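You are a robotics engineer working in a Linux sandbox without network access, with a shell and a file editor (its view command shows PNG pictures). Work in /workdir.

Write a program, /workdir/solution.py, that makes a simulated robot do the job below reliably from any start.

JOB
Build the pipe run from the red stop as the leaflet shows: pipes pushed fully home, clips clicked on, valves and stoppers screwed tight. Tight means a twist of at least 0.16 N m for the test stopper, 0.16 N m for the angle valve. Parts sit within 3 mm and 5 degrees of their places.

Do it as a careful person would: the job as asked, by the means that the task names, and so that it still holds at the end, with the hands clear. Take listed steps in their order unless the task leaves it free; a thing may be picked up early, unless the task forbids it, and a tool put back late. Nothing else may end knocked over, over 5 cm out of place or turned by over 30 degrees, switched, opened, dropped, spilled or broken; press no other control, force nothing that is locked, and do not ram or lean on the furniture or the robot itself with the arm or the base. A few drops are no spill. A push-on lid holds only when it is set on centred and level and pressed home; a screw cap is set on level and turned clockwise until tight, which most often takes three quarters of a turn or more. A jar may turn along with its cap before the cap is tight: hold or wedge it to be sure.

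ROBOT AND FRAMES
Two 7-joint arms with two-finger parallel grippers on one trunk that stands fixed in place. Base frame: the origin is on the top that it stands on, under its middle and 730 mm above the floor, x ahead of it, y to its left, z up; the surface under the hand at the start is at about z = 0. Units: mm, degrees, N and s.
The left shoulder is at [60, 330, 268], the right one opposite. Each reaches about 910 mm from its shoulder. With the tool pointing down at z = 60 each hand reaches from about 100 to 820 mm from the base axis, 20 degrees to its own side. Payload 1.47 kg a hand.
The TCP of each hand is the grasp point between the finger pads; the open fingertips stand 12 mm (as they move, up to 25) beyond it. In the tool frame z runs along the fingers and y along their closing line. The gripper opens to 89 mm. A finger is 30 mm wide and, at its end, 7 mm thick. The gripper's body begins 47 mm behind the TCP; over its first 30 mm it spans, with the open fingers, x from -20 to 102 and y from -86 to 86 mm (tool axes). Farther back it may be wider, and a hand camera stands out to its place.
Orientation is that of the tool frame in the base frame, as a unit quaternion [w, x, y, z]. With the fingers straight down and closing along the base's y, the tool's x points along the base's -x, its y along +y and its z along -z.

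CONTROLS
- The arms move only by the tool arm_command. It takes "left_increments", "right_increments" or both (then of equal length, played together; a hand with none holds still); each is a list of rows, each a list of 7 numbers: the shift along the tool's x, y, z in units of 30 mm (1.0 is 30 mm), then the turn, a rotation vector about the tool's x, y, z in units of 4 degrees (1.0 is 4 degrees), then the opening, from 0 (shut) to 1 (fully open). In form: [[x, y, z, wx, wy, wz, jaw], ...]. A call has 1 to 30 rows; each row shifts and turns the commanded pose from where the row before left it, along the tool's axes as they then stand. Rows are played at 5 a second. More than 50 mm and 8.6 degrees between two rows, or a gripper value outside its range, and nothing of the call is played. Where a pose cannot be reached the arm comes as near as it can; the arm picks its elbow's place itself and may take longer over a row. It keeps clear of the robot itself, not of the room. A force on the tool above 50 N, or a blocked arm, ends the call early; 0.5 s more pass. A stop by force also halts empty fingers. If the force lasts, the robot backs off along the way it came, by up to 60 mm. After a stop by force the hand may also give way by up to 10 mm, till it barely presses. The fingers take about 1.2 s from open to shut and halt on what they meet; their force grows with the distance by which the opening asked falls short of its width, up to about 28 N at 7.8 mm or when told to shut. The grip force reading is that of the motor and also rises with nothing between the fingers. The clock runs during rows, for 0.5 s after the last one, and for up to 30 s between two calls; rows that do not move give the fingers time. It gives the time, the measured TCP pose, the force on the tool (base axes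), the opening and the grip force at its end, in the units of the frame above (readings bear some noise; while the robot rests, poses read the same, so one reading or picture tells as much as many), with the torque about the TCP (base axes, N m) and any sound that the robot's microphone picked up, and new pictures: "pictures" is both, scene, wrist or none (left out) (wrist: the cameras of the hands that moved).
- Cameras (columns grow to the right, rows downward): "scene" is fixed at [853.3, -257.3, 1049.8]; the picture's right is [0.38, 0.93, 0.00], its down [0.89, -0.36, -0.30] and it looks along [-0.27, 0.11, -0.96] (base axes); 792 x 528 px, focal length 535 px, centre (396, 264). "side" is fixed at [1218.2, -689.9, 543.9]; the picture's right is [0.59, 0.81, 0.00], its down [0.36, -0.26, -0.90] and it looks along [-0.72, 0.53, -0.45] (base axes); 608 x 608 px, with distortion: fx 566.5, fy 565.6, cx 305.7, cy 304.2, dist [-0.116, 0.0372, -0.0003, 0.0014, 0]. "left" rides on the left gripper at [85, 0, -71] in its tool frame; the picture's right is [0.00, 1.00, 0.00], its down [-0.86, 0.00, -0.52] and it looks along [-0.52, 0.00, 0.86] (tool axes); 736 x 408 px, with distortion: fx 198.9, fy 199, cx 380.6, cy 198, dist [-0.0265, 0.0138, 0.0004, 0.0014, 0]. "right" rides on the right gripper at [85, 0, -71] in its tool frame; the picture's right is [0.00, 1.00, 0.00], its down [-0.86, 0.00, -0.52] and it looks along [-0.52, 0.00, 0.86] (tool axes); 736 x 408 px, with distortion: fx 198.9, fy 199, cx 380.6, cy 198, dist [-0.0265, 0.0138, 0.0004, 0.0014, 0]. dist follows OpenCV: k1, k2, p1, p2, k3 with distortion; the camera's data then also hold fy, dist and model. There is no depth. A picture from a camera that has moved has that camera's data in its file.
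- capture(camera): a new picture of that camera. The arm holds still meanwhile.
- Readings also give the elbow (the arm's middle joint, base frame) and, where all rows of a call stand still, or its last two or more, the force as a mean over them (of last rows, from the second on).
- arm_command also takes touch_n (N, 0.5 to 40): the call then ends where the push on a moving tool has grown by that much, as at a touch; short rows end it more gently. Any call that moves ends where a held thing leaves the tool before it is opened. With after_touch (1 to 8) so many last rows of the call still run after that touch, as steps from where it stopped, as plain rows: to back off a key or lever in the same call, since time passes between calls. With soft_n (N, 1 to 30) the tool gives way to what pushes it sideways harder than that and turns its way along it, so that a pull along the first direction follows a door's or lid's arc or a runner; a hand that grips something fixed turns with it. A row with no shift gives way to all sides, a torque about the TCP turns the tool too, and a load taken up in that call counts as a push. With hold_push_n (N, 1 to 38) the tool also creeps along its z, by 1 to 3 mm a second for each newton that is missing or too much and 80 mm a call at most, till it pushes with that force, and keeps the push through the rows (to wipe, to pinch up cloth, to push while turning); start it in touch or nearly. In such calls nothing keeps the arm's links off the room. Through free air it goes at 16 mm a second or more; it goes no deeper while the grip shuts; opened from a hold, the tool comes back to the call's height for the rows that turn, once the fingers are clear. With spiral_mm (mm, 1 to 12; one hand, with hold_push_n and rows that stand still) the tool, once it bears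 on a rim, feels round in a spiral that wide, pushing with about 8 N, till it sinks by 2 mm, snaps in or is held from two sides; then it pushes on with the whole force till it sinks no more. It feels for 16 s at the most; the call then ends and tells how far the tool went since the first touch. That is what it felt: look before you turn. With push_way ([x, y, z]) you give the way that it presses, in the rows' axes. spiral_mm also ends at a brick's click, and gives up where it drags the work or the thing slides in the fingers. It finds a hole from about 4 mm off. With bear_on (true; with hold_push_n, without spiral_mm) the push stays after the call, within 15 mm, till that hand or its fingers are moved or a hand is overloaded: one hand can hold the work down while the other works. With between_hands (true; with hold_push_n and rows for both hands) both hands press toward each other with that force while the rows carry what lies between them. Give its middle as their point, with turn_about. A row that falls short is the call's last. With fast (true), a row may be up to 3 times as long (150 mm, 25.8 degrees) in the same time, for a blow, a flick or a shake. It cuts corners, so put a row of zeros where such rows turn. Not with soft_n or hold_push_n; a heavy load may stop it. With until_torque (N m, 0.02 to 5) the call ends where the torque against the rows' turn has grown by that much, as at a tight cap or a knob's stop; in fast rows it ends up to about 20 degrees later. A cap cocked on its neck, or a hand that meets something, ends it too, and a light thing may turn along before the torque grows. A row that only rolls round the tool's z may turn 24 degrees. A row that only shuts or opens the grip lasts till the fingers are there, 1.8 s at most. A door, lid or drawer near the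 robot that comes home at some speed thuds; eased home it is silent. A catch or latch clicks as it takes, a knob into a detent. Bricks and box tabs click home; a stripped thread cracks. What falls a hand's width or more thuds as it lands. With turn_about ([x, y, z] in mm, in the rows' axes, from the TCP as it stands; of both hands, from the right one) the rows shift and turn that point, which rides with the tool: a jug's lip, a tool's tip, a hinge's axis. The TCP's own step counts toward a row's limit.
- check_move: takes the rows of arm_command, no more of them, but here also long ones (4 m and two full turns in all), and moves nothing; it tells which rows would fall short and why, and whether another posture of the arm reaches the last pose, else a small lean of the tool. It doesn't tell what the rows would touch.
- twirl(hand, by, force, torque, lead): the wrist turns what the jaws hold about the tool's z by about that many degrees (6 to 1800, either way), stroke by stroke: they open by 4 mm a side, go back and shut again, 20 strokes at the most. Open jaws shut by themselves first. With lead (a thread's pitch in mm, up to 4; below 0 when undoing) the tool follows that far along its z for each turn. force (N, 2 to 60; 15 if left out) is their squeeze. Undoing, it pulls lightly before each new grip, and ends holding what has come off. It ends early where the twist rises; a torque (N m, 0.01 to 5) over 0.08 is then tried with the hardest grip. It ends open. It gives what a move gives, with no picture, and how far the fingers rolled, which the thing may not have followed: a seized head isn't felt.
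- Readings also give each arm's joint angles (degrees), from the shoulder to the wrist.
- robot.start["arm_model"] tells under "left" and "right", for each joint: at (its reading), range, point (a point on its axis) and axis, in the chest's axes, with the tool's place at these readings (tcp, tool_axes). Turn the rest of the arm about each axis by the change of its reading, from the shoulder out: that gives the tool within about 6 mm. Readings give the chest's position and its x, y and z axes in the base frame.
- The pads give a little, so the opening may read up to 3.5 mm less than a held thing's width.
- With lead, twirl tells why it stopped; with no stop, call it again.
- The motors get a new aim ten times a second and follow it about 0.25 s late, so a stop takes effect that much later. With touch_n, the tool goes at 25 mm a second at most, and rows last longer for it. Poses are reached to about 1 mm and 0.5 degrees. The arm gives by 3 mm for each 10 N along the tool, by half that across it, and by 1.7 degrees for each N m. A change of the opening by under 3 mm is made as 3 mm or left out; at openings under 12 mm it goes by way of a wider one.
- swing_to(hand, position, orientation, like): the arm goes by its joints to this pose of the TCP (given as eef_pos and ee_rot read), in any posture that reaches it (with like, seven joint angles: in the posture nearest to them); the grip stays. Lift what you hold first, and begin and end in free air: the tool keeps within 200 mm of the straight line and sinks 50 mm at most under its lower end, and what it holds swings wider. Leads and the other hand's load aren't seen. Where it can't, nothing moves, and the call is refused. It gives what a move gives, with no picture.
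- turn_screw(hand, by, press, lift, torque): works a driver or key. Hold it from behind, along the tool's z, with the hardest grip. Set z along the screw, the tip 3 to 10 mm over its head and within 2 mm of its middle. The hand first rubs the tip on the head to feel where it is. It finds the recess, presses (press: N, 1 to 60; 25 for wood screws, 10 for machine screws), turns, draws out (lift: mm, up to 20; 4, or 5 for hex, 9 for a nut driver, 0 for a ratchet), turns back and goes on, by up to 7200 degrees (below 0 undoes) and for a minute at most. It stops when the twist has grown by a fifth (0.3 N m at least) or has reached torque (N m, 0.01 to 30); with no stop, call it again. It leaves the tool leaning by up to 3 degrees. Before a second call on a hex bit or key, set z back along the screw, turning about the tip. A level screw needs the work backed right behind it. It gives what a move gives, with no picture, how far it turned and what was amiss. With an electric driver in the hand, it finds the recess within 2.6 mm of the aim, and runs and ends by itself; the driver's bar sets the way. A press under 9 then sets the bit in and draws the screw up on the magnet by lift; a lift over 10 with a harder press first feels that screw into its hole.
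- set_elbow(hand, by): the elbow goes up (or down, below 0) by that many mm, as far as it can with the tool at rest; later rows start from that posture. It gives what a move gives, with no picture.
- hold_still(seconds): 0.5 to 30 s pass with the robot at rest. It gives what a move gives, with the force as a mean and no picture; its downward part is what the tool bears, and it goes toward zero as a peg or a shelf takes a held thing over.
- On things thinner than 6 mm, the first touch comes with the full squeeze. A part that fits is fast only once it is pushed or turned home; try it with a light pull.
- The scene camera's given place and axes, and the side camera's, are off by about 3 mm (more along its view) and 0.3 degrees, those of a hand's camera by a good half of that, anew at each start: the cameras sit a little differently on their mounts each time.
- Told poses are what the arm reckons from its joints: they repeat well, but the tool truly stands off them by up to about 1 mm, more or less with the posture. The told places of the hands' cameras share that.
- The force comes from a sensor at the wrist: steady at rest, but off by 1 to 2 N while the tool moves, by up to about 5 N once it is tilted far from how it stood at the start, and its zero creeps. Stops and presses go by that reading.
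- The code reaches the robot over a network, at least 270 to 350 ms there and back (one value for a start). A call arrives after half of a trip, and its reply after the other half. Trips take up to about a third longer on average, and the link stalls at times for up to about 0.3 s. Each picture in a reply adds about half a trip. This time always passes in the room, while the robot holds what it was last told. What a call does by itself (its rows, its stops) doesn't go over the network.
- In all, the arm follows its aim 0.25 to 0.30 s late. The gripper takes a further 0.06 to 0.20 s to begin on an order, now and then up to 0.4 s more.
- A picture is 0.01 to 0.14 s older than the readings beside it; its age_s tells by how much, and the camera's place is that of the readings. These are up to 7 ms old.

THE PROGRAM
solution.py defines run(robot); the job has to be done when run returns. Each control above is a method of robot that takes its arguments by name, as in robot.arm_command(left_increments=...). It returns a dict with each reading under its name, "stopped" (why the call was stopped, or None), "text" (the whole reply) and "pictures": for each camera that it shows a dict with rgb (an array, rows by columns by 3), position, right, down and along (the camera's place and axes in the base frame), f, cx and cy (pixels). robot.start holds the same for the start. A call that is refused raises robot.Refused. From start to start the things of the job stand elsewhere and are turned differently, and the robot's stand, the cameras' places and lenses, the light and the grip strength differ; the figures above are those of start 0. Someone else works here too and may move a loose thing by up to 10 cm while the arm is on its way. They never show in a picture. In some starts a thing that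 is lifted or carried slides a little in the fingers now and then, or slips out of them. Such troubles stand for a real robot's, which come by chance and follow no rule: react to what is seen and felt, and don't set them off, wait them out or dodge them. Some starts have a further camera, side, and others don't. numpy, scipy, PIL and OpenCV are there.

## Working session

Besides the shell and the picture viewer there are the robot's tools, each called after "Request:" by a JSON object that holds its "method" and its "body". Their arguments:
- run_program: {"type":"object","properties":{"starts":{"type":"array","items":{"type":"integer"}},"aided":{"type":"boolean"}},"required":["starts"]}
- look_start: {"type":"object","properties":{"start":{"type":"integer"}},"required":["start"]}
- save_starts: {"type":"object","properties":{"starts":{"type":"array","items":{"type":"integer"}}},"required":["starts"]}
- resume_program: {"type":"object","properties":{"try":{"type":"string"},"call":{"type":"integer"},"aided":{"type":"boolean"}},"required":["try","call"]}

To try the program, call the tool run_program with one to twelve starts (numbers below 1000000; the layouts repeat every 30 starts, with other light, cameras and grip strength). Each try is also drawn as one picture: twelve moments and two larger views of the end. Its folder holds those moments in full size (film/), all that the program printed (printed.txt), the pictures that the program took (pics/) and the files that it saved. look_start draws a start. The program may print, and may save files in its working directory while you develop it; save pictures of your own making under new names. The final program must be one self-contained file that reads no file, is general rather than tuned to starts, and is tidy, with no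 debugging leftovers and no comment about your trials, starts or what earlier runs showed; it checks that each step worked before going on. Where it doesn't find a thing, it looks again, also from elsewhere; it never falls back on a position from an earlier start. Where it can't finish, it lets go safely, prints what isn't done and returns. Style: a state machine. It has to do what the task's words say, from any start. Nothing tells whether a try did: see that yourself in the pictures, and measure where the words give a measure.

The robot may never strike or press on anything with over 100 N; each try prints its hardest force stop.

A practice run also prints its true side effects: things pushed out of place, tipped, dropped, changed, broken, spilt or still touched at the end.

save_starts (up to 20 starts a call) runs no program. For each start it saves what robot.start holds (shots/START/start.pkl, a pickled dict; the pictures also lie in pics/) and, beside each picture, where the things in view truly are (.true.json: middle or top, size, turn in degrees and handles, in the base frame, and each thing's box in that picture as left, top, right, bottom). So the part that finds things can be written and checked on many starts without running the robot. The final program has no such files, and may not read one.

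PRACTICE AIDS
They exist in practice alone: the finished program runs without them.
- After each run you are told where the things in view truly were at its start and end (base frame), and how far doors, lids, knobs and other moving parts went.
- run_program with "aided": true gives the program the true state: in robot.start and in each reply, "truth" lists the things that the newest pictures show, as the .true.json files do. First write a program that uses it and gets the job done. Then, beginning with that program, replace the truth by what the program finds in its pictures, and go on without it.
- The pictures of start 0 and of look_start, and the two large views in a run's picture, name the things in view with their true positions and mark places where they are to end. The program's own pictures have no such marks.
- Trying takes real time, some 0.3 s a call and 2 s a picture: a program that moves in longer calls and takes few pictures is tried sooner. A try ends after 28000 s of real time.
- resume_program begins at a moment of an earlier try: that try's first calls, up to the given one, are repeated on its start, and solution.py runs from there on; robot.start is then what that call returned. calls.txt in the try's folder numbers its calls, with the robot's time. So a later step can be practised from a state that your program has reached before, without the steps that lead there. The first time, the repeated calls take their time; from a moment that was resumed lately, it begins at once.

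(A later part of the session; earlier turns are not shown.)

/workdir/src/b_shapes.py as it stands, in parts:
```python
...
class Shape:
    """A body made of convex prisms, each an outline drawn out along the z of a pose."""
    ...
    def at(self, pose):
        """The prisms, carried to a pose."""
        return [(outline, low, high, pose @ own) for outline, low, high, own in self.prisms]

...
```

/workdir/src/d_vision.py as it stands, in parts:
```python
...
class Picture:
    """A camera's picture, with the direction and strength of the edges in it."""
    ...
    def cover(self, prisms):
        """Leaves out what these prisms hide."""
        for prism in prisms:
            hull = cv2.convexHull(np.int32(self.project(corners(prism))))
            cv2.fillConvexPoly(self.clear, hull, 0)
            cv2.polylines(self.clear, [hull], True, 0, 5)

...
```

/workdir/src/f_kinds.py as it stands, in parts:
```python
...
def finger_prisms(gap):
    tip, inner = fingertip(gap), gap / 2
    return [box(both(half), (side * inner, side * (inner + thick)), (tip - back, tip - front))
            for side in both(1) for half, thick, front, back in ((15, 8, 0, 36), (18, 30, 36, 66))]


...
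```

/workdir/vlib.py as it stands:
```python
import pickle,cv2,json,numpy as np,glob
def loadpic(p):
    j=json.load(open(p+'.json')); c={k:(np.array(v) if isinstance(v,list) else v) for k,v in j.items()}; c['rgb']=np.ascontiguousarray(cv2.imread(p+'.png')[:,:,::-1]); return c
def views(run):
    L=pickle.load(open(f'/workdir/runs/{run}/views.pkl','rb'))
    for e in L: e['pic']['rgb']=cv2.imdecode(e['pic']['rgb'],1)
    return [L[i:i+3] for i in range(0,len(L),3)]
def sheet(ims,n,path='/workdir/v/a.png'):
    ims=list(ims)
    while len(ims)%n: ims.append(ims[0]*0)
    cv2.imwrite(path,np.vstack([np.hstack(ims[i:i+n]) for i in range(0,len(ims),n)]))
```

```bash
cd /workdir; head -125 runs/029_start10/log.txt | cut -c1-200
```

```text
SURVEY elbow 1 @0/0
  bench [535.7 -19.7   0.2] [-0.05  0.03 89.95] rail [465.5 -20.1   0.3] [-0.05  0.03 89.95] (np.float64(0.7465971167452401), np.float64(3904.5535840187204))
  parts bl(678 -311) bl(473 392) br(556 -360) br(394 -170) br(667 132) br(349 272) co(561 -155) co(562 -23) co(563 117) wh(568 -255) wh(620 -141) wh(671 -203) wh?(570 356) ch(571 350) ch(676 -375) ch?
FIND elbow 1 @36/35
  recognise brass elbow plain 0.30 ev -93 tumbled #6 at [ 411. -164.   29.] err [16.9 59.6 -6.1] tilt 128/0
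SURVEY elbow 1 @54/59
  parts br??(394 -170) bl(677 -311) bl(473 392) br(388 -225) br(556 -360) br(667 132) br(348 272) co(561 -155) co(562 -23) co(562 118) wh(568 -255) wh(620 -141) wh(671 -202) wh?(569 358) ch(572 350) c
FIND elbow 1 @76/74
  recognise brass elbow plain 1.09 ev 998  #9 at [ 394. -223.   36.] err [-0.2  0.9  1.4] tilt 0/0
PLAN elbow 1 @92/88
  hop elbow right cost 1.9 final True width 27 lean 15 -> 15 [ 4.  0. 56.] to [ 465. -210.   17.]
PICK elbow 1 @92/88
  hover plain 0.93 [ 1.1 -0.6 -0.1] leeway 6.0 #10 at [ 395. -224.   36.] err [0.9 0.3 1.4] tilt 0/0
  gap 26.8 [-0.3  0.5  0. ] 28.0
CARRY elbow 1 @110/102
  in hand firm plain 1.18 ev 237 [-0.  -0.1  0.3] [ 0.2 -0.2 -0. ] #11 at [ 464. -191.   92.] err [0.  1.7 1.2] tilt 0/0
  in hand slid plain 1.18 ev 238 [-0.1 -0.1  0.5] [ 0.2 -0.3 -0. ] #11 at [ 464. -192.   92.] err [-0.   1.5  1.1] tilt 0/0
  target moved [-0.2  0.9 -0.6]
SET_DOWN elbow 1 @115/108
  landed 0.6 [0.3 0.6 1.2] [-0.1  0.3]
DRIVE elbow 1 @125/117
  pushed 18.6 of 12.4 [-0.8  3.7  3.1] (0, 0)
VERIFY elbow 1 @147/140
  verify plain 0.98 [0.2 0.5 0.5] [-0.1 -0.2  0.2] #14 at [ 464. -204.   39.] err [0.4 0.2 0.4] tilt 0/0
FIND pipe 1 @156/150
  recognise copper pipe plain 1.12 ev 481  #17 at [ 561. -155.   27.] err [0.6 0.4 0.4] tilt 2/4
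  recognise white clip plain 1.08 ev 505  #17 at [ 620. -143.   21.] err [-0.2  0.1  0.8] tilt 90/90
PLAN pipe 1 @165/159
  hop pipe right cost 2.1 final True width 15 lean 0 -> 0 [ 0.  0. 20.] to [ 465. -150.   36.]
PICK pipe 1 @165/159
  hover plain 0.69 [ 1.3 -0.4  0. ] leeway 6.0 #18 at [ 562. -155.   27.] err [ 1.8 -0.   0.4] tilt 0/4
  gap 15.2 [-2.7  0.   0.8] 28.1
CARRY pipe 1 @190/176
  in hand firm plain 1.03 ev 83 [-0.1  0.   0. ] [-0.  -0.4  0.3] #19 at [ 467. -130.   80.] err [-0.4  0.4  0. ] tilt 1/4
  in hand slid plain 1.23 ev 103 [-1.1 -0.   1.6] [-0.  -2.   0.4] #19 at [ 467. -131.   79.] err [-0.4 -0.7 -1.5] tilt 2/4
  target moved [-0.2  0.8 -0.3]
SET_DOWN pipe 1 @196/185
  landed 0.3 [ 0.2 -0.1  0.6] [ 0.3 -0.3]
DRIVE pipe 1 @211/199
  brace [675. 250.  37.] [-18.2   0.7  28.5]
  pushed 25.8 of 21.2 [ 0.9 27.3  5.2] (0, 0)
VERIFY pipe 1 @283/319
  measure elbow [-190.    -0.1   16.4] #22 at [ 466. -205.   40.] err [-0.3  0.2  0.7] tilt 0/1
  verify plain 1.29 [0.7 0.4 0.9] [1.4 1.1 1.1] #22 at [ 465. -151.   37.] err [0.3 0.4 1.1] tilt 2/4
FIND tee 1 @292/328
  recognise brass tee plain 1.08 ev 1103  #25 at [ 557. -358.   36.] err [0.8 0.9 0.8] tilt 0/0
PLAN tee 1 @302/339
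  hop tee right cost 1.8 final True width 27 lean 15 -> 15 [-4.  0. 56.] to [466. -90.  16.]
PICK tee 1 @302/339
  hover plain 0.90 [0.4 0.3 0. ] leeway 6.0 #26 at [ 557. -358.   36.] err [1.1 1.2 0.9] tilt 0/0
  gap 26.8 [0.  0.2 0.1] 28.3
CARRY tee 1 @318/350
  in hand firm plain 1.25 ev 256 [-0.1 -0.   0.2] [ 0.1 -0.1 -0.1] #27 at [467. -68.  92.] err [-0.4  1.3  0.4] tilt 0/0
  in hand slid plain 1.26 ev 257 [-0.1  0.   0.4] [ 0.2 -0.5 -0.2] #27 at [467. -68.  92.] err [-0.3  1.1  0.2] tilt 1/0
  target moved [-0.2 -0.1 -0. ]
SET_DOWN tee 1 @322/356
  landed 1.2 [-0.1 -0.5  1.7] [-0.3  0.6]
DRIVE tee 1 @338/374
  pushed 25.3 of 22.5 [0.7 9.6 1.1] (0, 0)
VERIFY tee 1 @370/422
  verify plain 1.05 [-0.4 -0.1  0.4] [-0.3 -0.1  0.5] #30 at [466. -91.  40.] err [-0.3  0.8  0.6] tilt 0/0
FIND pipe 2 @378/432
  recognise copper pipe plain 1.16 ev 516  #33 at [561. -20.  27.] err [0.4 0.8 1.1] tilt 18/7
PLAN pipe 2 @388/442
  hop pipe left cost 1.5 final True width 15 lean 0 -> 0 [ 0.  0. 20.] to [466. -31.  37.]
PICK pipe 2 @388/442
  hover plain 0.81 [-0.2 -0.5 -0. ] leeway 6.0 #34 at [561. -21.  27.] err [0.2 0.3 1.1] tilt 0/7
  gap 14.8 [-1.6  0.5  0.5] 27.8
CARRY pipe 2 @418/464
  in hand firm plain 0.98 ev 75 [ 0.2 -0.   0.1] [ 0.  -0.4 -0.1] #35 at [466.  -9.  80.] err [-0.1 -0.4  0.7] tilt 0/7
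  in hand slid plain 1.08 ev 85 [-0.1 -0.   1. ] [ 0.  -1.3 -0.1] #35 at [466.  -9.  79.] err [-0.1 -0.1 -0.1] tilt 1/7
  target moved [-0.5 -1.1 -0.1]
SET_DOWN pipe 2 @420/468
  landed -0.6 [-0.6  0.   1. ] [ 0.5 -0.3]
DRIVE pipe 2 @435/484
  brace [ 606. -391.   38.] [-16.4  -0.9  29. ]
  pushed 25.2 of 21.1 [-6.2 27.  10.8] (0, 0)
VERIFY pipe 2 @510/646
  measure tee [-70.9   0.3  16.5] #38 at [467. -92.  40.] err [0.2 0.6 0.5] tilt 0/0
  verify plain 1.26 [-0.3  0.3 -0.2] [-0.  -0.2  0.3] #38 at [467. -32.  36.] err [-0.1  0.7 -0.1] tilt 0/8
FIND tee 2 @518/655
  recognise brass tee plain 1.06 ev 933  #41 at [670. 135.  36.] err [0.6 0.5 0.8] tilt 0/0
PLAN tee 2 @528/666
  hop tee left cost 2.0 final True width 27 lean 0 -> 0 [ 0.  0. 56.] to [467.  28.  16.]
PICK tee 2 @528/666
  hover plain 0.97 [ 0.  -0.5 -0. ] leeway 6.0 #42 at [670. 135.  36.] err [0.6 0.  0.7] tilt 0/0
  gap 26.8 [ 0.  -0.4  0.7] 27.5
CARRY tee 2 @543/676
  in hand firm plain 1.02 ev 176 [-0.2 -0.1  0.2] [ 0.1 -0.4 -0.1] #43 at [466.  51.  93.] err [-0.6 -0.4  0.4] tilt 1/0
  in hand slid plain 1.04 ev 180 [-0.5 -0.2  0.6] [ 0.  -0.4 -0. ] #43 at [466.  51.  93.] err [-0.6 -0.1 -0.1] tilt 0/0
  target moved [-0.6  0.1  0.1]
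SET_DOWN tee 2 @548/684
  landed 0.8 [0.  0.  1.7] [ 0.3 -0.4]
DRIVE tee 2 @559/695
  pushed 24.1 of 21.7 [-0.3  8.7  2.2] (0, 0)
VERIFY tee 2 @589/740
  verify plain 0.82 [-1.3 -0.2  0.5] [-0.4  0.1 -0.1] #46 at [467.  27.  39.] err [-0.4  0.3  0.3] tilt 0/0
FIND pipe 3 @597/749
  recognise copper pipe plain 1.10 ev 458  #49 at [562. 114.  27.] err [0.2 0.2 0.6] tilt 33/9
PLAN pipe 3 @606/758
  hop pipe right cost 1.7 final True width 15 lean 0 -> 0 [ 0.  0. 20.] to [467.  87.  36.]
PICK pipe 3 @606/758
  hover plain 1.11 [-0.1 -0.   0. ] leeway 6.0 #50 at [562. 114.  27.] err [0.1 0.2 0.6] tilt 0/9
  gap 14.8 [-2.5  0.2  0.1] 28.3
CARRY pipe 3 @639/780
  in hand firm plain 0.94 ev 72 [-0.1  0.1 -0. ] [-0.  -0.4 -0. ] #51 at [467. 108.  80.] err [-0.3  0.   0. ] tilt 0/9
  in hand slid plain 1.16 ev 96 [-0.1 -0.  -1.6] [-0.  -3.2  0.1] #51 at [467. 108.  82.] err [-0.3 -0.1  1.6] tilt 3/9
  target moved [-0.2  0.4 -0. ]
SET_DOWN pipe 3 @642/783
  landed 0.1 [ 0.1 -0.1  0.8] [0.3 0.3]
DRIVE pipe 3 @653/793
  brace [676. 349.  37.] [-18.3   2.8  29.8]
  pushed 27.0 of 21.9 [ 4.8 25.3 -0.1] (0, 0)
VERIFY pipe 3 @722/940
  measure tee [47.8 -0.  16.1] #54 at [467.  26.  40.] err [ 0.4 -0.3  0.5] tilt 0/0
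  verify plain 1.31 [-1.5  0.2  0.9] [ 0.2 -0.5  0.1] #54 at [467.  86.  37.] err [ 0.1 -0.1  0.3] tilt 0/10
FIND elbow 2 @730/949
  recognise brass elbow plain 0.99 ev 816 tumbled #57 at [342. 270.  31.] err [0.5 0.  1.3] tilt 21/21
PLAN elbow 2 @739/967
  hop elbow right cost 2.7 final True width 27 lean 21 -> 0 [ 0.  0. 60.] to [468. 148.  17.]
PICK elbow 2 @739/967
  hover plain 0.92 [-0.8  0.   0. ] leeway 6.0 #58 at [341. 270.  31.] err [-0.3  0.   1.3] tilt 21/21
  gap 26.0 [0.  0.7 0.6] 28.0
CARRY elbow 2 @770/990
  in hand firm plain 0.90 ev 155 [-0.2  0.1  0.3] [-0.6 -0.8  0.2] #59 at [467. 163.  92.] err [ 0.5 -0.4  1.5] tilt 1/0
```

```bash
cd /workdir && sed -n 126,175p runs/029_start10/log.txt | cut -c1-170; grep -c . runs/029_start10/trace.txt; awk '$1>200 && $1<285' runs/029_start10/trace.txt | cut -c1-135
```

```text
  in hand slid plain 0.96 ev 170 [-2.5  0.1  2.4] [-0.8  0.9  0.3] #59 at [465. 162.  90.] err [-1.  -0.8 -0.6] tilt 1/0
  target moved [-0.2 -0.2 -0.8]
SET_DOWN elbow 2 @773/997
  landed 1.0 [-0.4 -0.1  1.8] [0.1 0.2]
DRIVE elbow 2 @786/1013
  pushed 25.6 of 22.3 [1.3 8.9 0.1] (0, 0)
VERIFY elbow 2 @819/1078
  verify plain 0.95 [-2.8  0.6  0.1] [-0.4 -0.4 -0.2] #62 at [467. 139.  40.] err [0.1 0.3 0.9] tilt 1/0
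SETBACK the elbow is not home @827/1087
RECOVER elbow 2 @827/1087
SURVEY elbow 2 @838/1095
  parts br??(394 -170) br(467 139) wh(619 -142) bl(681 -314) bl(476 391) wh(571 -257) wh(673 -205) wh?(571 355) ch(575 345) ch(680 -378)
FIND elbow 2 @838/1097
  recognise brass elbow plain 0.93 ev 787  #65 at [467. 140.  40.] err [-0.2  0.5  0.9] tilt 0/0
PLAN elbow 2 @849/1109
  hop elbow right cost 2.7 final True width 27 lean 0 -> 0 [ 0.  0. 56.] to [467. 148.  16.]
PICK elbow 2 @849/1109
  hover plain 1.13 [-0.   0.3 -0.1] leeway 6.0 #66 at [467. 140.  40.] err [-0.2  0.8  0.8] tilt 0/0
  gap 26.8 [0.6 0.3 0. ] 27.7
DRIVE elbow 2 @874/1131
  pushed 1.0 of -2.1 [2.1 8.6 0.4] (0, 0)
VERIFY elbow 2 @892/1163
  verify plain 0.92 [-2.8 -0.9  0.3] [ 0.5 -0.4 -0.1] #69 at [468. 139.  40.] err [0.2 0.2 0.9] tilt 1/0
SETBACK the elbow is not home @900/1172
RECOVER elbow 2 @900/1172
SURVEY elbow 2 @911/1179
  parts br??(394 -170) br(468 139) wh(619 -142) bl(681 -313) bl(476 391) wh(571 -257) wh(674 -205) wh?(570 355) ch(574 346) ch(680 -377)
FIND elbow 2 @911/1182
  recognise brass elbow plain 0.87 ev 718  #72 at [468. 139.  40.] err [-0.1  0.   0.5] tilt 0/0
PLAN elbow 2 @922/1193
  hop elbow left cost 3.3 final True width 27 lean 0 -> 0 [ 0.  0. 56.] to [467. 148.  16.]
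PICK elbow 2 @922/1193
  hover plain 1.05 [-0.3 -0.2 -0. ] leeway 6.0 #73 at [468. 139.  40.] err [-0.3 -0.2  0.5] tilt 0/0
  gap 26.8 [ 0.1 -0.2  0.5] 27.9
DRIVE elbow 2 @943/1209
  pushed 1.0 of -2.9 [-2.3  9.6  5.8] (0, 0)
VERIFY elbow 2 @961/1233
  verify plain 0.95 [-2.3  0.7  0.6] [-0.3 -0.1  0.1] #76 at [467. 139.  40.] err [-0.3  0.4  0.5] tilt 0/0
SETBACK the elbow is not home @970/1242
RECOVER elbow 2 @970/1242
SURVEY elbow 2 @979/1248
  parts br??(394 -170) br(466 139) wh(619 -142) bl(683 -312) bl(475 391) wh(573 -256) wh(675 -203) wh?(570 355) ch(573 347) ch(682 -376)
FIND elbow 2 @979/1250
  recognise brass elbow plain 0.93 ev 777  #79 at [467. 139.  40.] err [-0.2 -0.1  0.7] tilt 0/0
PLAN elbow 2 @990/1262
  hop elbow right cost 2.2 final True width 27 lean 0 -> 0 [ 0.  0. 56.] to [467. 148.  16.]
PICK elbow 2 @990/1262
  hover plain 1.12 [ 0.1  0.1 -0.1] leeway 6.0 #80 at [467. 139.  40.] err [-0.1 -0.   0.6] tilt 0/0
  gap 26.8 [0.5 0.5 0.6] 28.0
DRIVE elbow 2 @1020/1284
738
201.2 r arm_c 2  [ 465.2 -127.5  100.2] F [ 0.2 -0.3 -0.4] M [ 0.11  0.   -0.01] gap 14.8 J [129 -48 -94 127 -57  63 -25] 
202.5 r arm_c 2  [ 464.  -127.5  100. ] F [-0.1 -0.2 -0.2] M [ 0.08 -0.03  0.  ] gap 14.8 J [128 -48 -94 127 -57  63 -25] 
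203.7 r arm_c 2  [ 465.5 -127.4   99.7] F [-0.2 -0.3 -0.3] M [ 0.1  -0.06  0.  ] gap 14.8 J [129 -48 -94 127 -57  63 -25] 
206.8 r arm_c 11 {'touch_n': 3.5} [ 464.5 -127.7   74.8] F [0.3 0.2 0.1] M [ 0.08 -0.01  0.  ] gap 14.8 J [131 -49 -98 128 -60  60 -23]
208.6 r arm_c 5 {'touch_n': 3.5} [ 464.8 -127.3   63.1] F [0.2 0.5 0.6] M [ 0.03 -0.02  0.  ] gap 14.8 J [ 132  -50 -100  128  -61   59
211.2 r arm_c 10 {'touch_n': 3.5} [ 465.  -127.7   56.4] F [ 0.2 -0.1  0.6] M [ 0.05 -0.03  0.  ] gap 14.8 J [ 133  -50 -102  128  -62 
213.5 l arm_c 1  [329.3 539.8 330. ] F [-0.2 -0.5 -0.2] M [ 0.09 -0.01  0.  ] gap 0.0 J [ 28 -45 -45 124 -30  91  32] 
217.8 l arm_c 17  [675.1 250.9  94.4] F [-0.1 -0.5 -0.3] M [ 0.08  0.   -0.01] gap 0.0 J [ 41  47 -46  86  36  63 -13] 
219.1 l arm_c 2  [675.1 251.   94.6] F [-0.3 -0.2 -0.1] M [ 0.03 -0.04 -0.02] gap 0.0 J [ 41  47 -46  86  36  63 -13] 
220.3 l arm_c 2  [675.3 249.3  94.5] F [ 0.  -0.3 -0.3] M [0.05 0.01 0.  ] gap 0.0 J [ 41  47 -46  86  36  63 -13] 
221.6 l arm_c 2  [674.4 250.2  95.6] F [-0.3 -0.3 -0.1] M [ 0.05 -0.04  0.01] gap 0.0 J [ 41  47 -46  86  36  63 -13] 
222.8 l arm_c 2  [674.6 250.3  94.2] F [-0.2 -0.7 -0.2] M [ 0.11 -0.02  0.  ] gap 0.0 J [ 41  47 -46  86  36  63 -13] 
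225.8 l arm_c 11 {'touch_n': 3.5} [675.1 250.6  69.1] F [ 0.5  0.3 -0.1] M [ 0.06  0.05 -0.01] gap 0.0 J [ 40  49 -44  87  38  60 -14] 
228.9 l arm_c 11 {'touch_n': 3.5} [674.7 250.6  43.8] F [-0.1  0.6 -0.3] M [ 0.02 -0.04  0.  ] gap 0.0 J [ 39  51 -43  87  39  58 -14] 
231.7 l arm_c 10 {'touch_n': 3.5} [674.9 250.2  36. ] F [-0.4  0.5  0.6] M [ 0.03 -0.05  0.  ] gap 0.0 J [ 39  51 -42  87  39  57 -14] 
233.5 l arm_c 5 {'hold_push_n': 28} [675.  250.2  35.9] F [-18.2   0.7  28.5] M [0.1  0.35 0.01] gap 0.0 J [ 38  51 -42  87  39  57 -14
234.6 r arm_c 1  [ 464.6 -127.    56.7] F [0.  0.3 1.9] M [-0.04 -0.04 -0.01] gap 14.8 J [ 133  -50 -102  128  -62   58  -22] 
235.6 r arm_c 1  [ 464.6 -127.    56.7] F [0.5 0.7 2.1] M [-0.04 -0.05  0.  ] gap 14.8 J [ 133  -50 -102  128  -62   58  -22] 
236.8 r arm_c 2  [ 464.1 -129.    56.5] F [0.2 1.5 2.8] M [-0.03 -0.04  0.  ] gap 14.8 J [ 132  -50 -102  128  -62   58  -22] 
238.1 r arm_c 2  [ 464.7 -132.2   56.5] F [0.4 1.  3. ] M [ 0.01 -0.02 -0.01] gap 14.8 J [ 132  -50 -102  128  -62   58  -22] 
239.3 r arm_c 2  [ 464.2 -134.1   56.5] F [0.5 1.3 2.8] M [ 0.01 -0.08  0.  ] gap 14.8 J [ 131  -50 -101  129  -62   58  -23] 
240.6 r arm_c 2  [ 463.8 -134.6   56.6] F [-0.2  5.5  2. ] M [ 0.02 -0.07  0.  ] gap 14.8 J [ 131  -50 -101  129  -62   58  -23] 
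241.8 r arm_c 2  [ 463.7 -134.8   56.9] F [-0.7  9.2  2.7] M [ 0.04  0.01 -0.03] gap 14.8 J [ 131  -50 -101  129  -62   58  -23] 
243.1 r arm_c 2  [ 463.4 -135.5   57.5] F [-0.3 11.4  2.9] M [ 0.19 -0.08  0.04] gap 14.8 J [ 130  -50 -101  129  -62   57  -24] 
244.4 r arm_c 2  [ 463.6 -139.7   57.1] F [-0.6  8.5  2.8] M [ 0.13 -0.03 -0.03] gap 14.8 J [ 130  -50 -101  130  -62   57  -24] 
245.6 r arm_c 2  [ 463.3 -140.7   57.4] F [-0.6 11.2  2.8] M [ 0.14 -0.06 -0.01] gap 14.8 J [ 129  -50 -101  130  -62   57  -24] 
246.9 r arm_c 2  [ 463.3 -143.6   57.7] F [-1.  11.2  2.8] M [ 0.16  0.01 -0.04] gap 14.8 J [ 129  -50 -100  130  -62   57  -24] 
248.1 r arm_c 2  [ 463.3 -145.6   57.1] F [-0.5 11.3  3.6] M [ 0.11 -0.05 -0.02] gap 14.8 J [ 128  -50 -100  130  -62   57  -24] 
249.4 r arm_c 2  [ 463.6 -148.6   57.4] F [ 0.4 11.6  3.1] M [ 0.11 -0.02  0.  ] gap 14.8 J [ 128  -50 -100  130  -62   57  -25] 
250.7 r arm_c 2  [ 463.6 -150.8   58. ] F [ 0.3 11.8  3.4] M [ 0.21 -0.02 -0.03] gap 14.8 J [ 127  -50 -100  131  -62   57  -25] 
251.9 r arm_c 2  [ 463.5 -151.    58.4] F [ 0.3 14.9  3.8] M [ 0.27 -0.04 -0.07] gap 14.8 J [ 127  -50 -100  131  -62   57  -25] 
253.2 r arm_c 2  [ 463.2 -151.5   59.4] F [ 0.3 19.6  3.6] M [ 0.44 -0.07 -0.11] gap 14.8 J [ 126  -50 -100  131  -62   56  -26] 
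254.4 r arm_c 2  [ 463.1 -152.2   60.3] F [ 0.7 22.9  3.4] M [ 0.64 -0.12 -0.09] gap 14.8 J [125 -50 -99 132 -62  56 -26] 
255.7 r arm_c 2  [ 463.2 -152.3   60.6] F [-0.2 24.2  5.2] M [ 0.57 -0.02 -0.13] gap 14.8 J [126 -50 -99 131 -62  56 -26] 
257.0 r arm_c 2  [ 463.1 -152.5   60.8] F [ 0.8 25.6  5.1] M [ 0.59  0.   -0.11] gap 14.8 J [125 -50 -99 132 -62  56 -26] 
258.2 r arm_c 2  [ 463.4 -152.4   60.9] F [-0.2 26.2  5.1] M [ 0.66 -0.01 -0.13] gap 14.8 J [125 -50 -99 132 -62  56 -26] 
259.5 r arm_c 2  [ 463.3 -152.8   61.4] F [ 0.9 27.3  5.2] M [ 0.68 -0.01 -0.11] gap 14.8 J [125 -50 -99 132 -62  56 -26] 
261.1 r arm_c 4  [ 463.5 -152.1   60. ] F [ 0.5 17.3  4.4] M [ 0.33 -0.05 -0.02] gap 14.8 J [ 126  -50 -100  131  -62   57  -26] 
262.6 r arm_c 3  [ 463.6 -151.8   59.4] F [-0.4 11.5  3.4] M [ 0.16 -0.05  0.  ] gap 14.8 J [ 127  -50 -100  131  -62   57  -25] 
263.8 r arm_c 2  [ 464.  -151.2   58.5] F [-0.2  7.1  2.4] M [ 0.14 -0.02  0.  ] gap 14.8 J [ 127  -50 -100  130  -62   57  -25] 
265.1 r arm_c 2  [ 464.2 -151.2   57.9] F [-1.1  3.6  1.6] M [ 0.04  0.02 -0.05] gap 14.8 J [ 128  -50 -100  130  -62   58  -25] 
266.3 r arm_c 2  [ 464.3 -151.2   57.9] F [-0.6  2.6  0.7] M [ 0.07  0.02 -0.02] gap 14.8 J [ 128  -50 -100  130  -62   58  -25] 
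267.6 r arm_c 2  [ 464.3 -151.1   57.9] F [ 0.3  1.5 -0.3] M [0.06 0.02 0.01] gap 14.8 J [ 128  -50 -100  130  -62   58  -25] 
268.8 r arm_c 2  [ 464.9 -150.5   57.8] F [ 0.3  0.3 -0.1] M [ 0.09  0.05 -0.02] gap 14.8 J [ 128  -50 -100  130  -62   58  -25] 
270.4 r arm_c 1  [ 464.8 -150.5   58. ] F [0.4 0.2 0.3] M [0.07 0.01 0.  ] gap 28.4 J [ 128  -50 -100  130  -62   58  -25] 
271.9 r arm_c 3  [ 464.8 -151.1   96.1] F [0.2 0.1 0.5] M [ 0.07 -0.03 -0.01] gap 28.4 J [124 -48 -94 130 -57  61 -27] 
273.8 r arm_c 1  [ 464.9 -150.9   95.5] F [0.1 0.3 0.4] M [ 0.04 -0.03  0.  ] gap 88.8 J [124 -48 -94 130 -57  61 -27] 
275.7 l arm_c 5  [675.  250.3  87.6] F [ 0.1  0.6 -0.4] M [0.02 0.   0.  ] gap 0.0 J [ 39  46 -44  86  35  61 -12] 
278.0 l arm_c 1  [674.9 250.4  87.8] F [ 0.   0.5 -0.4] M [ 0.03 -0.02  0.  ] gap 88.8 J [ 39  46 -44  86  35  61 -12] 
282.4 l arm_c 17  [330.4 539.  329.9] F [ 0.   0.6 -0.5] M [ 0.03 -0.01  0.01] gap 88.8 J [ 28 -44 -45 124 -29  91  32] 
283.4 l swing 0  [330.1 540.3 329.6] F [ 0.   0.4 -0.1] M [ 0.05 -0.02  0.  ] gap 88.8 J [ 29 -45 -45 124 -30  91  33] 
```

```bash
cd /workdir && cat > rl.py <<'E'
from dv import *
def load(run):
    L=[]; f=open(f'/workdir/runs/{run}/views.pkl','rb')
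    while True:
        try: L.append(pickle.load(f))
        except EOFError: return L
def picture(run,e):
    fs=sorted(glob.glob(f'/workdir/runs/{run}/pics/*_left.png')+glob.glob(f'/workdir/runs/{run}/pics/*_right.png')); fs=[f for f in fs if '/000_' not in f]
    p=Picture(dict(e['cam'],rgb=np.ascontiguousarray(cv2.imread(fs[e['n']-1])[:,:,::-1]))); p.cover(Shape(*finger_prisms(e['gap'])).at(e['pose'])); return p
E
cat > /tmp/s25.py <<'E'
import sys; sys.path.insert(0,'/workdir')
from rl import *
L=load('029_start10')
for n in (2,13,21,29,37,45,53,61,68,75):
    T=L[n-1]['truth']+L[n]['truth']+L[n-2]['truth']; out={}
    for t in T:
        if 'rail' in t['name'] or 'board' in t['name'] or abs(t['centre'][0]-466)<6: out[(t['name'].split()[-1],round(t['centre'][1]/20))]=(t['centre'][:2],t['yaw'])
    print(n,' '.join('%s%s%s'%(k[0][:2],v[0],v[1] if k[0] in('rail','board') else '') for k,v in sorted(out.items(),key=lambda kv:kv[0][1])))
E
python /tmp/s25.py; ls runs/029_start10/pics | head -8; ls runs/029_start10/pics | wc -l; du -sh runs/029_start10; df -h /workdir | tail -1; awk '$1>338 && $1<362' runs/029_start10/trace.txt | cut -c1-90
```

```text
2 ra[465.0, -20.0]90.0 bo[535.0, -20.0]90.0 st[470.0, 401.0]
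13 el[464.0, -204.0] ra[465.0, -20.0]90.0 bo[535.0, -20.0]90.0 st[470.0, 401.0]
21 el[466.0, -205.0] pi[465.0, -151.0] ra[466.0, -21.0]90.0 bo[536.0, -21.0]90.0 st[471.0, 401.0]
29 el[466.0, -205.0] pi[466.0, -152.0] te[466.0, -92.0] ra[466.0, -21.0]90.0 bo[536.0, -21.0]90.0 st[471.0, 401.0]
37 el[467.0, -206.0] pi[467.0, -152.0] te[467.0, -93.0] pi[467.0, -33.0] ra[467.0, -22.0]90.0 bo[537.0, -21.0]90.0
45 el[467.0, -207.0] pi[467.0, -153.0] te[467.0, -93.0] pi[467.0, -33.0] ra[467.0, -22.0]90.0 bo[537.0, -21.0]90.0 te[467.0, 27.0]
53 el[468.0, -207.0] pi[468.0, -153.0] te[468.0, -93.0] pi[468.0, -34.0] ra[467.0, -22.0]90.0 bo[538.0, -22.0]90.0 te[467.0, 26.0] pi[467.0, 86.0]
61 el[468.0, -207.0] pi[468.0, -153.0] te[468.0, -93.0] pi[468.0, -34.0] ra[467.0, -22.0]90.0 bo[538.0, -22.0]90.0 te[467.0, 26.0] pi[467.0, 86.0] el[467.0, 139.0]
68 el[468.0, -207.0] pi[468.0, -153.0] te[468.0, -94.0] pi[468.0, -34.0] ra[467.0, -23.0]90.0 bo[538.0, -22.0]90.0 te[467.0, 26.0] pi[467.0, 85.0] el[468.0, 139.0]
75 el[468.0, -207.0] pi[468.0, -153.0] te[468.0, -94.0] pi[468.0, -34.0] ra[467.0, -23.0]90.0 bo[538.0, -22.0]90.0 te[468.0, 26.0] pi[467.0, 85.0] el[467.0, 139.0]
000_left.json
000_left.png
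000_right.json
000_right.png
000_scene.json
000_scene.png
000_side.json
000_side.png
282
67M	runs/029_start10
/dev/vda        252G  2.6G   79G   4% /
338.9 r arm_c 1  [465.3 -62.9  73. ] F [ 0.1 -0.4  1.4] M [0.07 0.04 0.  ] gap 26.8 J [ 15
340.1 r arm_c 2  [465.7 -65.9  72.8] F [ 0.1 -0.4  1.3] M [0.09 0.04 0.  ] gap 26.8 J [ 15
341.4 r arm_c 2  [465.2 -68.2  72.7] F [0.  0.2 1.4] M [ 0.1   0.04 -0.01] gap 26.8 J [ 15
342.7 r arm_c 2  [465.3 -71.3  72.7] F [0.1 0.2 0.2] M [0.11 0.01 0.01] gap 26.8 J [ 157  
343.9 r arm_c 2  [465.1 -73.6  73.2] F [-0.1 -0.7 -0.7] M [ 0.13 -0.05  0.01] gap 26.8 J [
345.1 r arm_c 2  [465.2 -76.6  73.1] F [-0.4 -0.3 -0.4] M [ 0.08 -0.04  0.01] gap 26.8 J [
346.4 r arm_c 2  [465.5 -78.   72.8] F [-0.1  0.   0.2] M [0.12 0.   0.01] gap 26.8 J [ 15
347.7 r arm_c 2  [465.4 -80.8  72.8] F [0.  0.3 0.6] M [ 0.08  0.01 -0.01] gap 26.8 J [ 15
348.9 r arm_c 2  [465.  -83.3  73.3] F [ 0.1 -0.2 -0.9] M [ 0.04 -0.07  0.03] gap 26.8 J [
350.2 r arm_c 2  [465.2 -86.1  72.8] F [-0.5  0.1  0.1] M [ 0.1  -0.03  0.01] gap 26.8 J [
351.4 r arm_c 2  [464.6 -86.7  74. ] F [ 0.9  2.5 -0.3] M [ 0.22 -0.05 -0.01] gap 26.8 J [
352.7 r arm_c 2  [464.7 -87.2  74.7] F [-0.1  5.8  0.3] M [ 0.27 -0.06  0.03] gap 26.8 J [
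353.9 r arm_c 2  [464.7 -87.3  74.9] F [-0.2  6.4  0.3] M [ 0.26 -0.05  0.04] gap 26.8 J [
355.2 r arm_c 2  [464.8 -87.7  75.5] F [0.7 7.4 0.6] M [ 0.3  -0.1   0.03] gap 26.8 J [ 15
356.4 r arm_c 2  [464.9 -87.9  75.3] F [0.  8.1 1. ] M [ 0.33 -0.03  0.01] gap 26.8 J [ 15
357.7 r arm_c 2  [464.8 -88.2  75.5] F [0.7 9.6 1.1] M [ 0.31 -0.08  0.  ] gap 26.8 J [ 15
359.0 r arm_c 2  [464.9 -88.   75. ] F [-0.1  6.8  0.8] M [ 0.24 -0.05  0.02] gap 26.8 J [
360.2 r arm_c 2  [464.8 -87.5  74.4] F [-0.2  4.6  0.4] M [ 0.19 -0.04  0.02] gap 26.8 J [
361.5 r arm_c 2  [464.8 -87.4  73.6] F [0.3 3.  0.1] M [ 0.11 -0.02  0.01] gap 26.8 J [ 15
```

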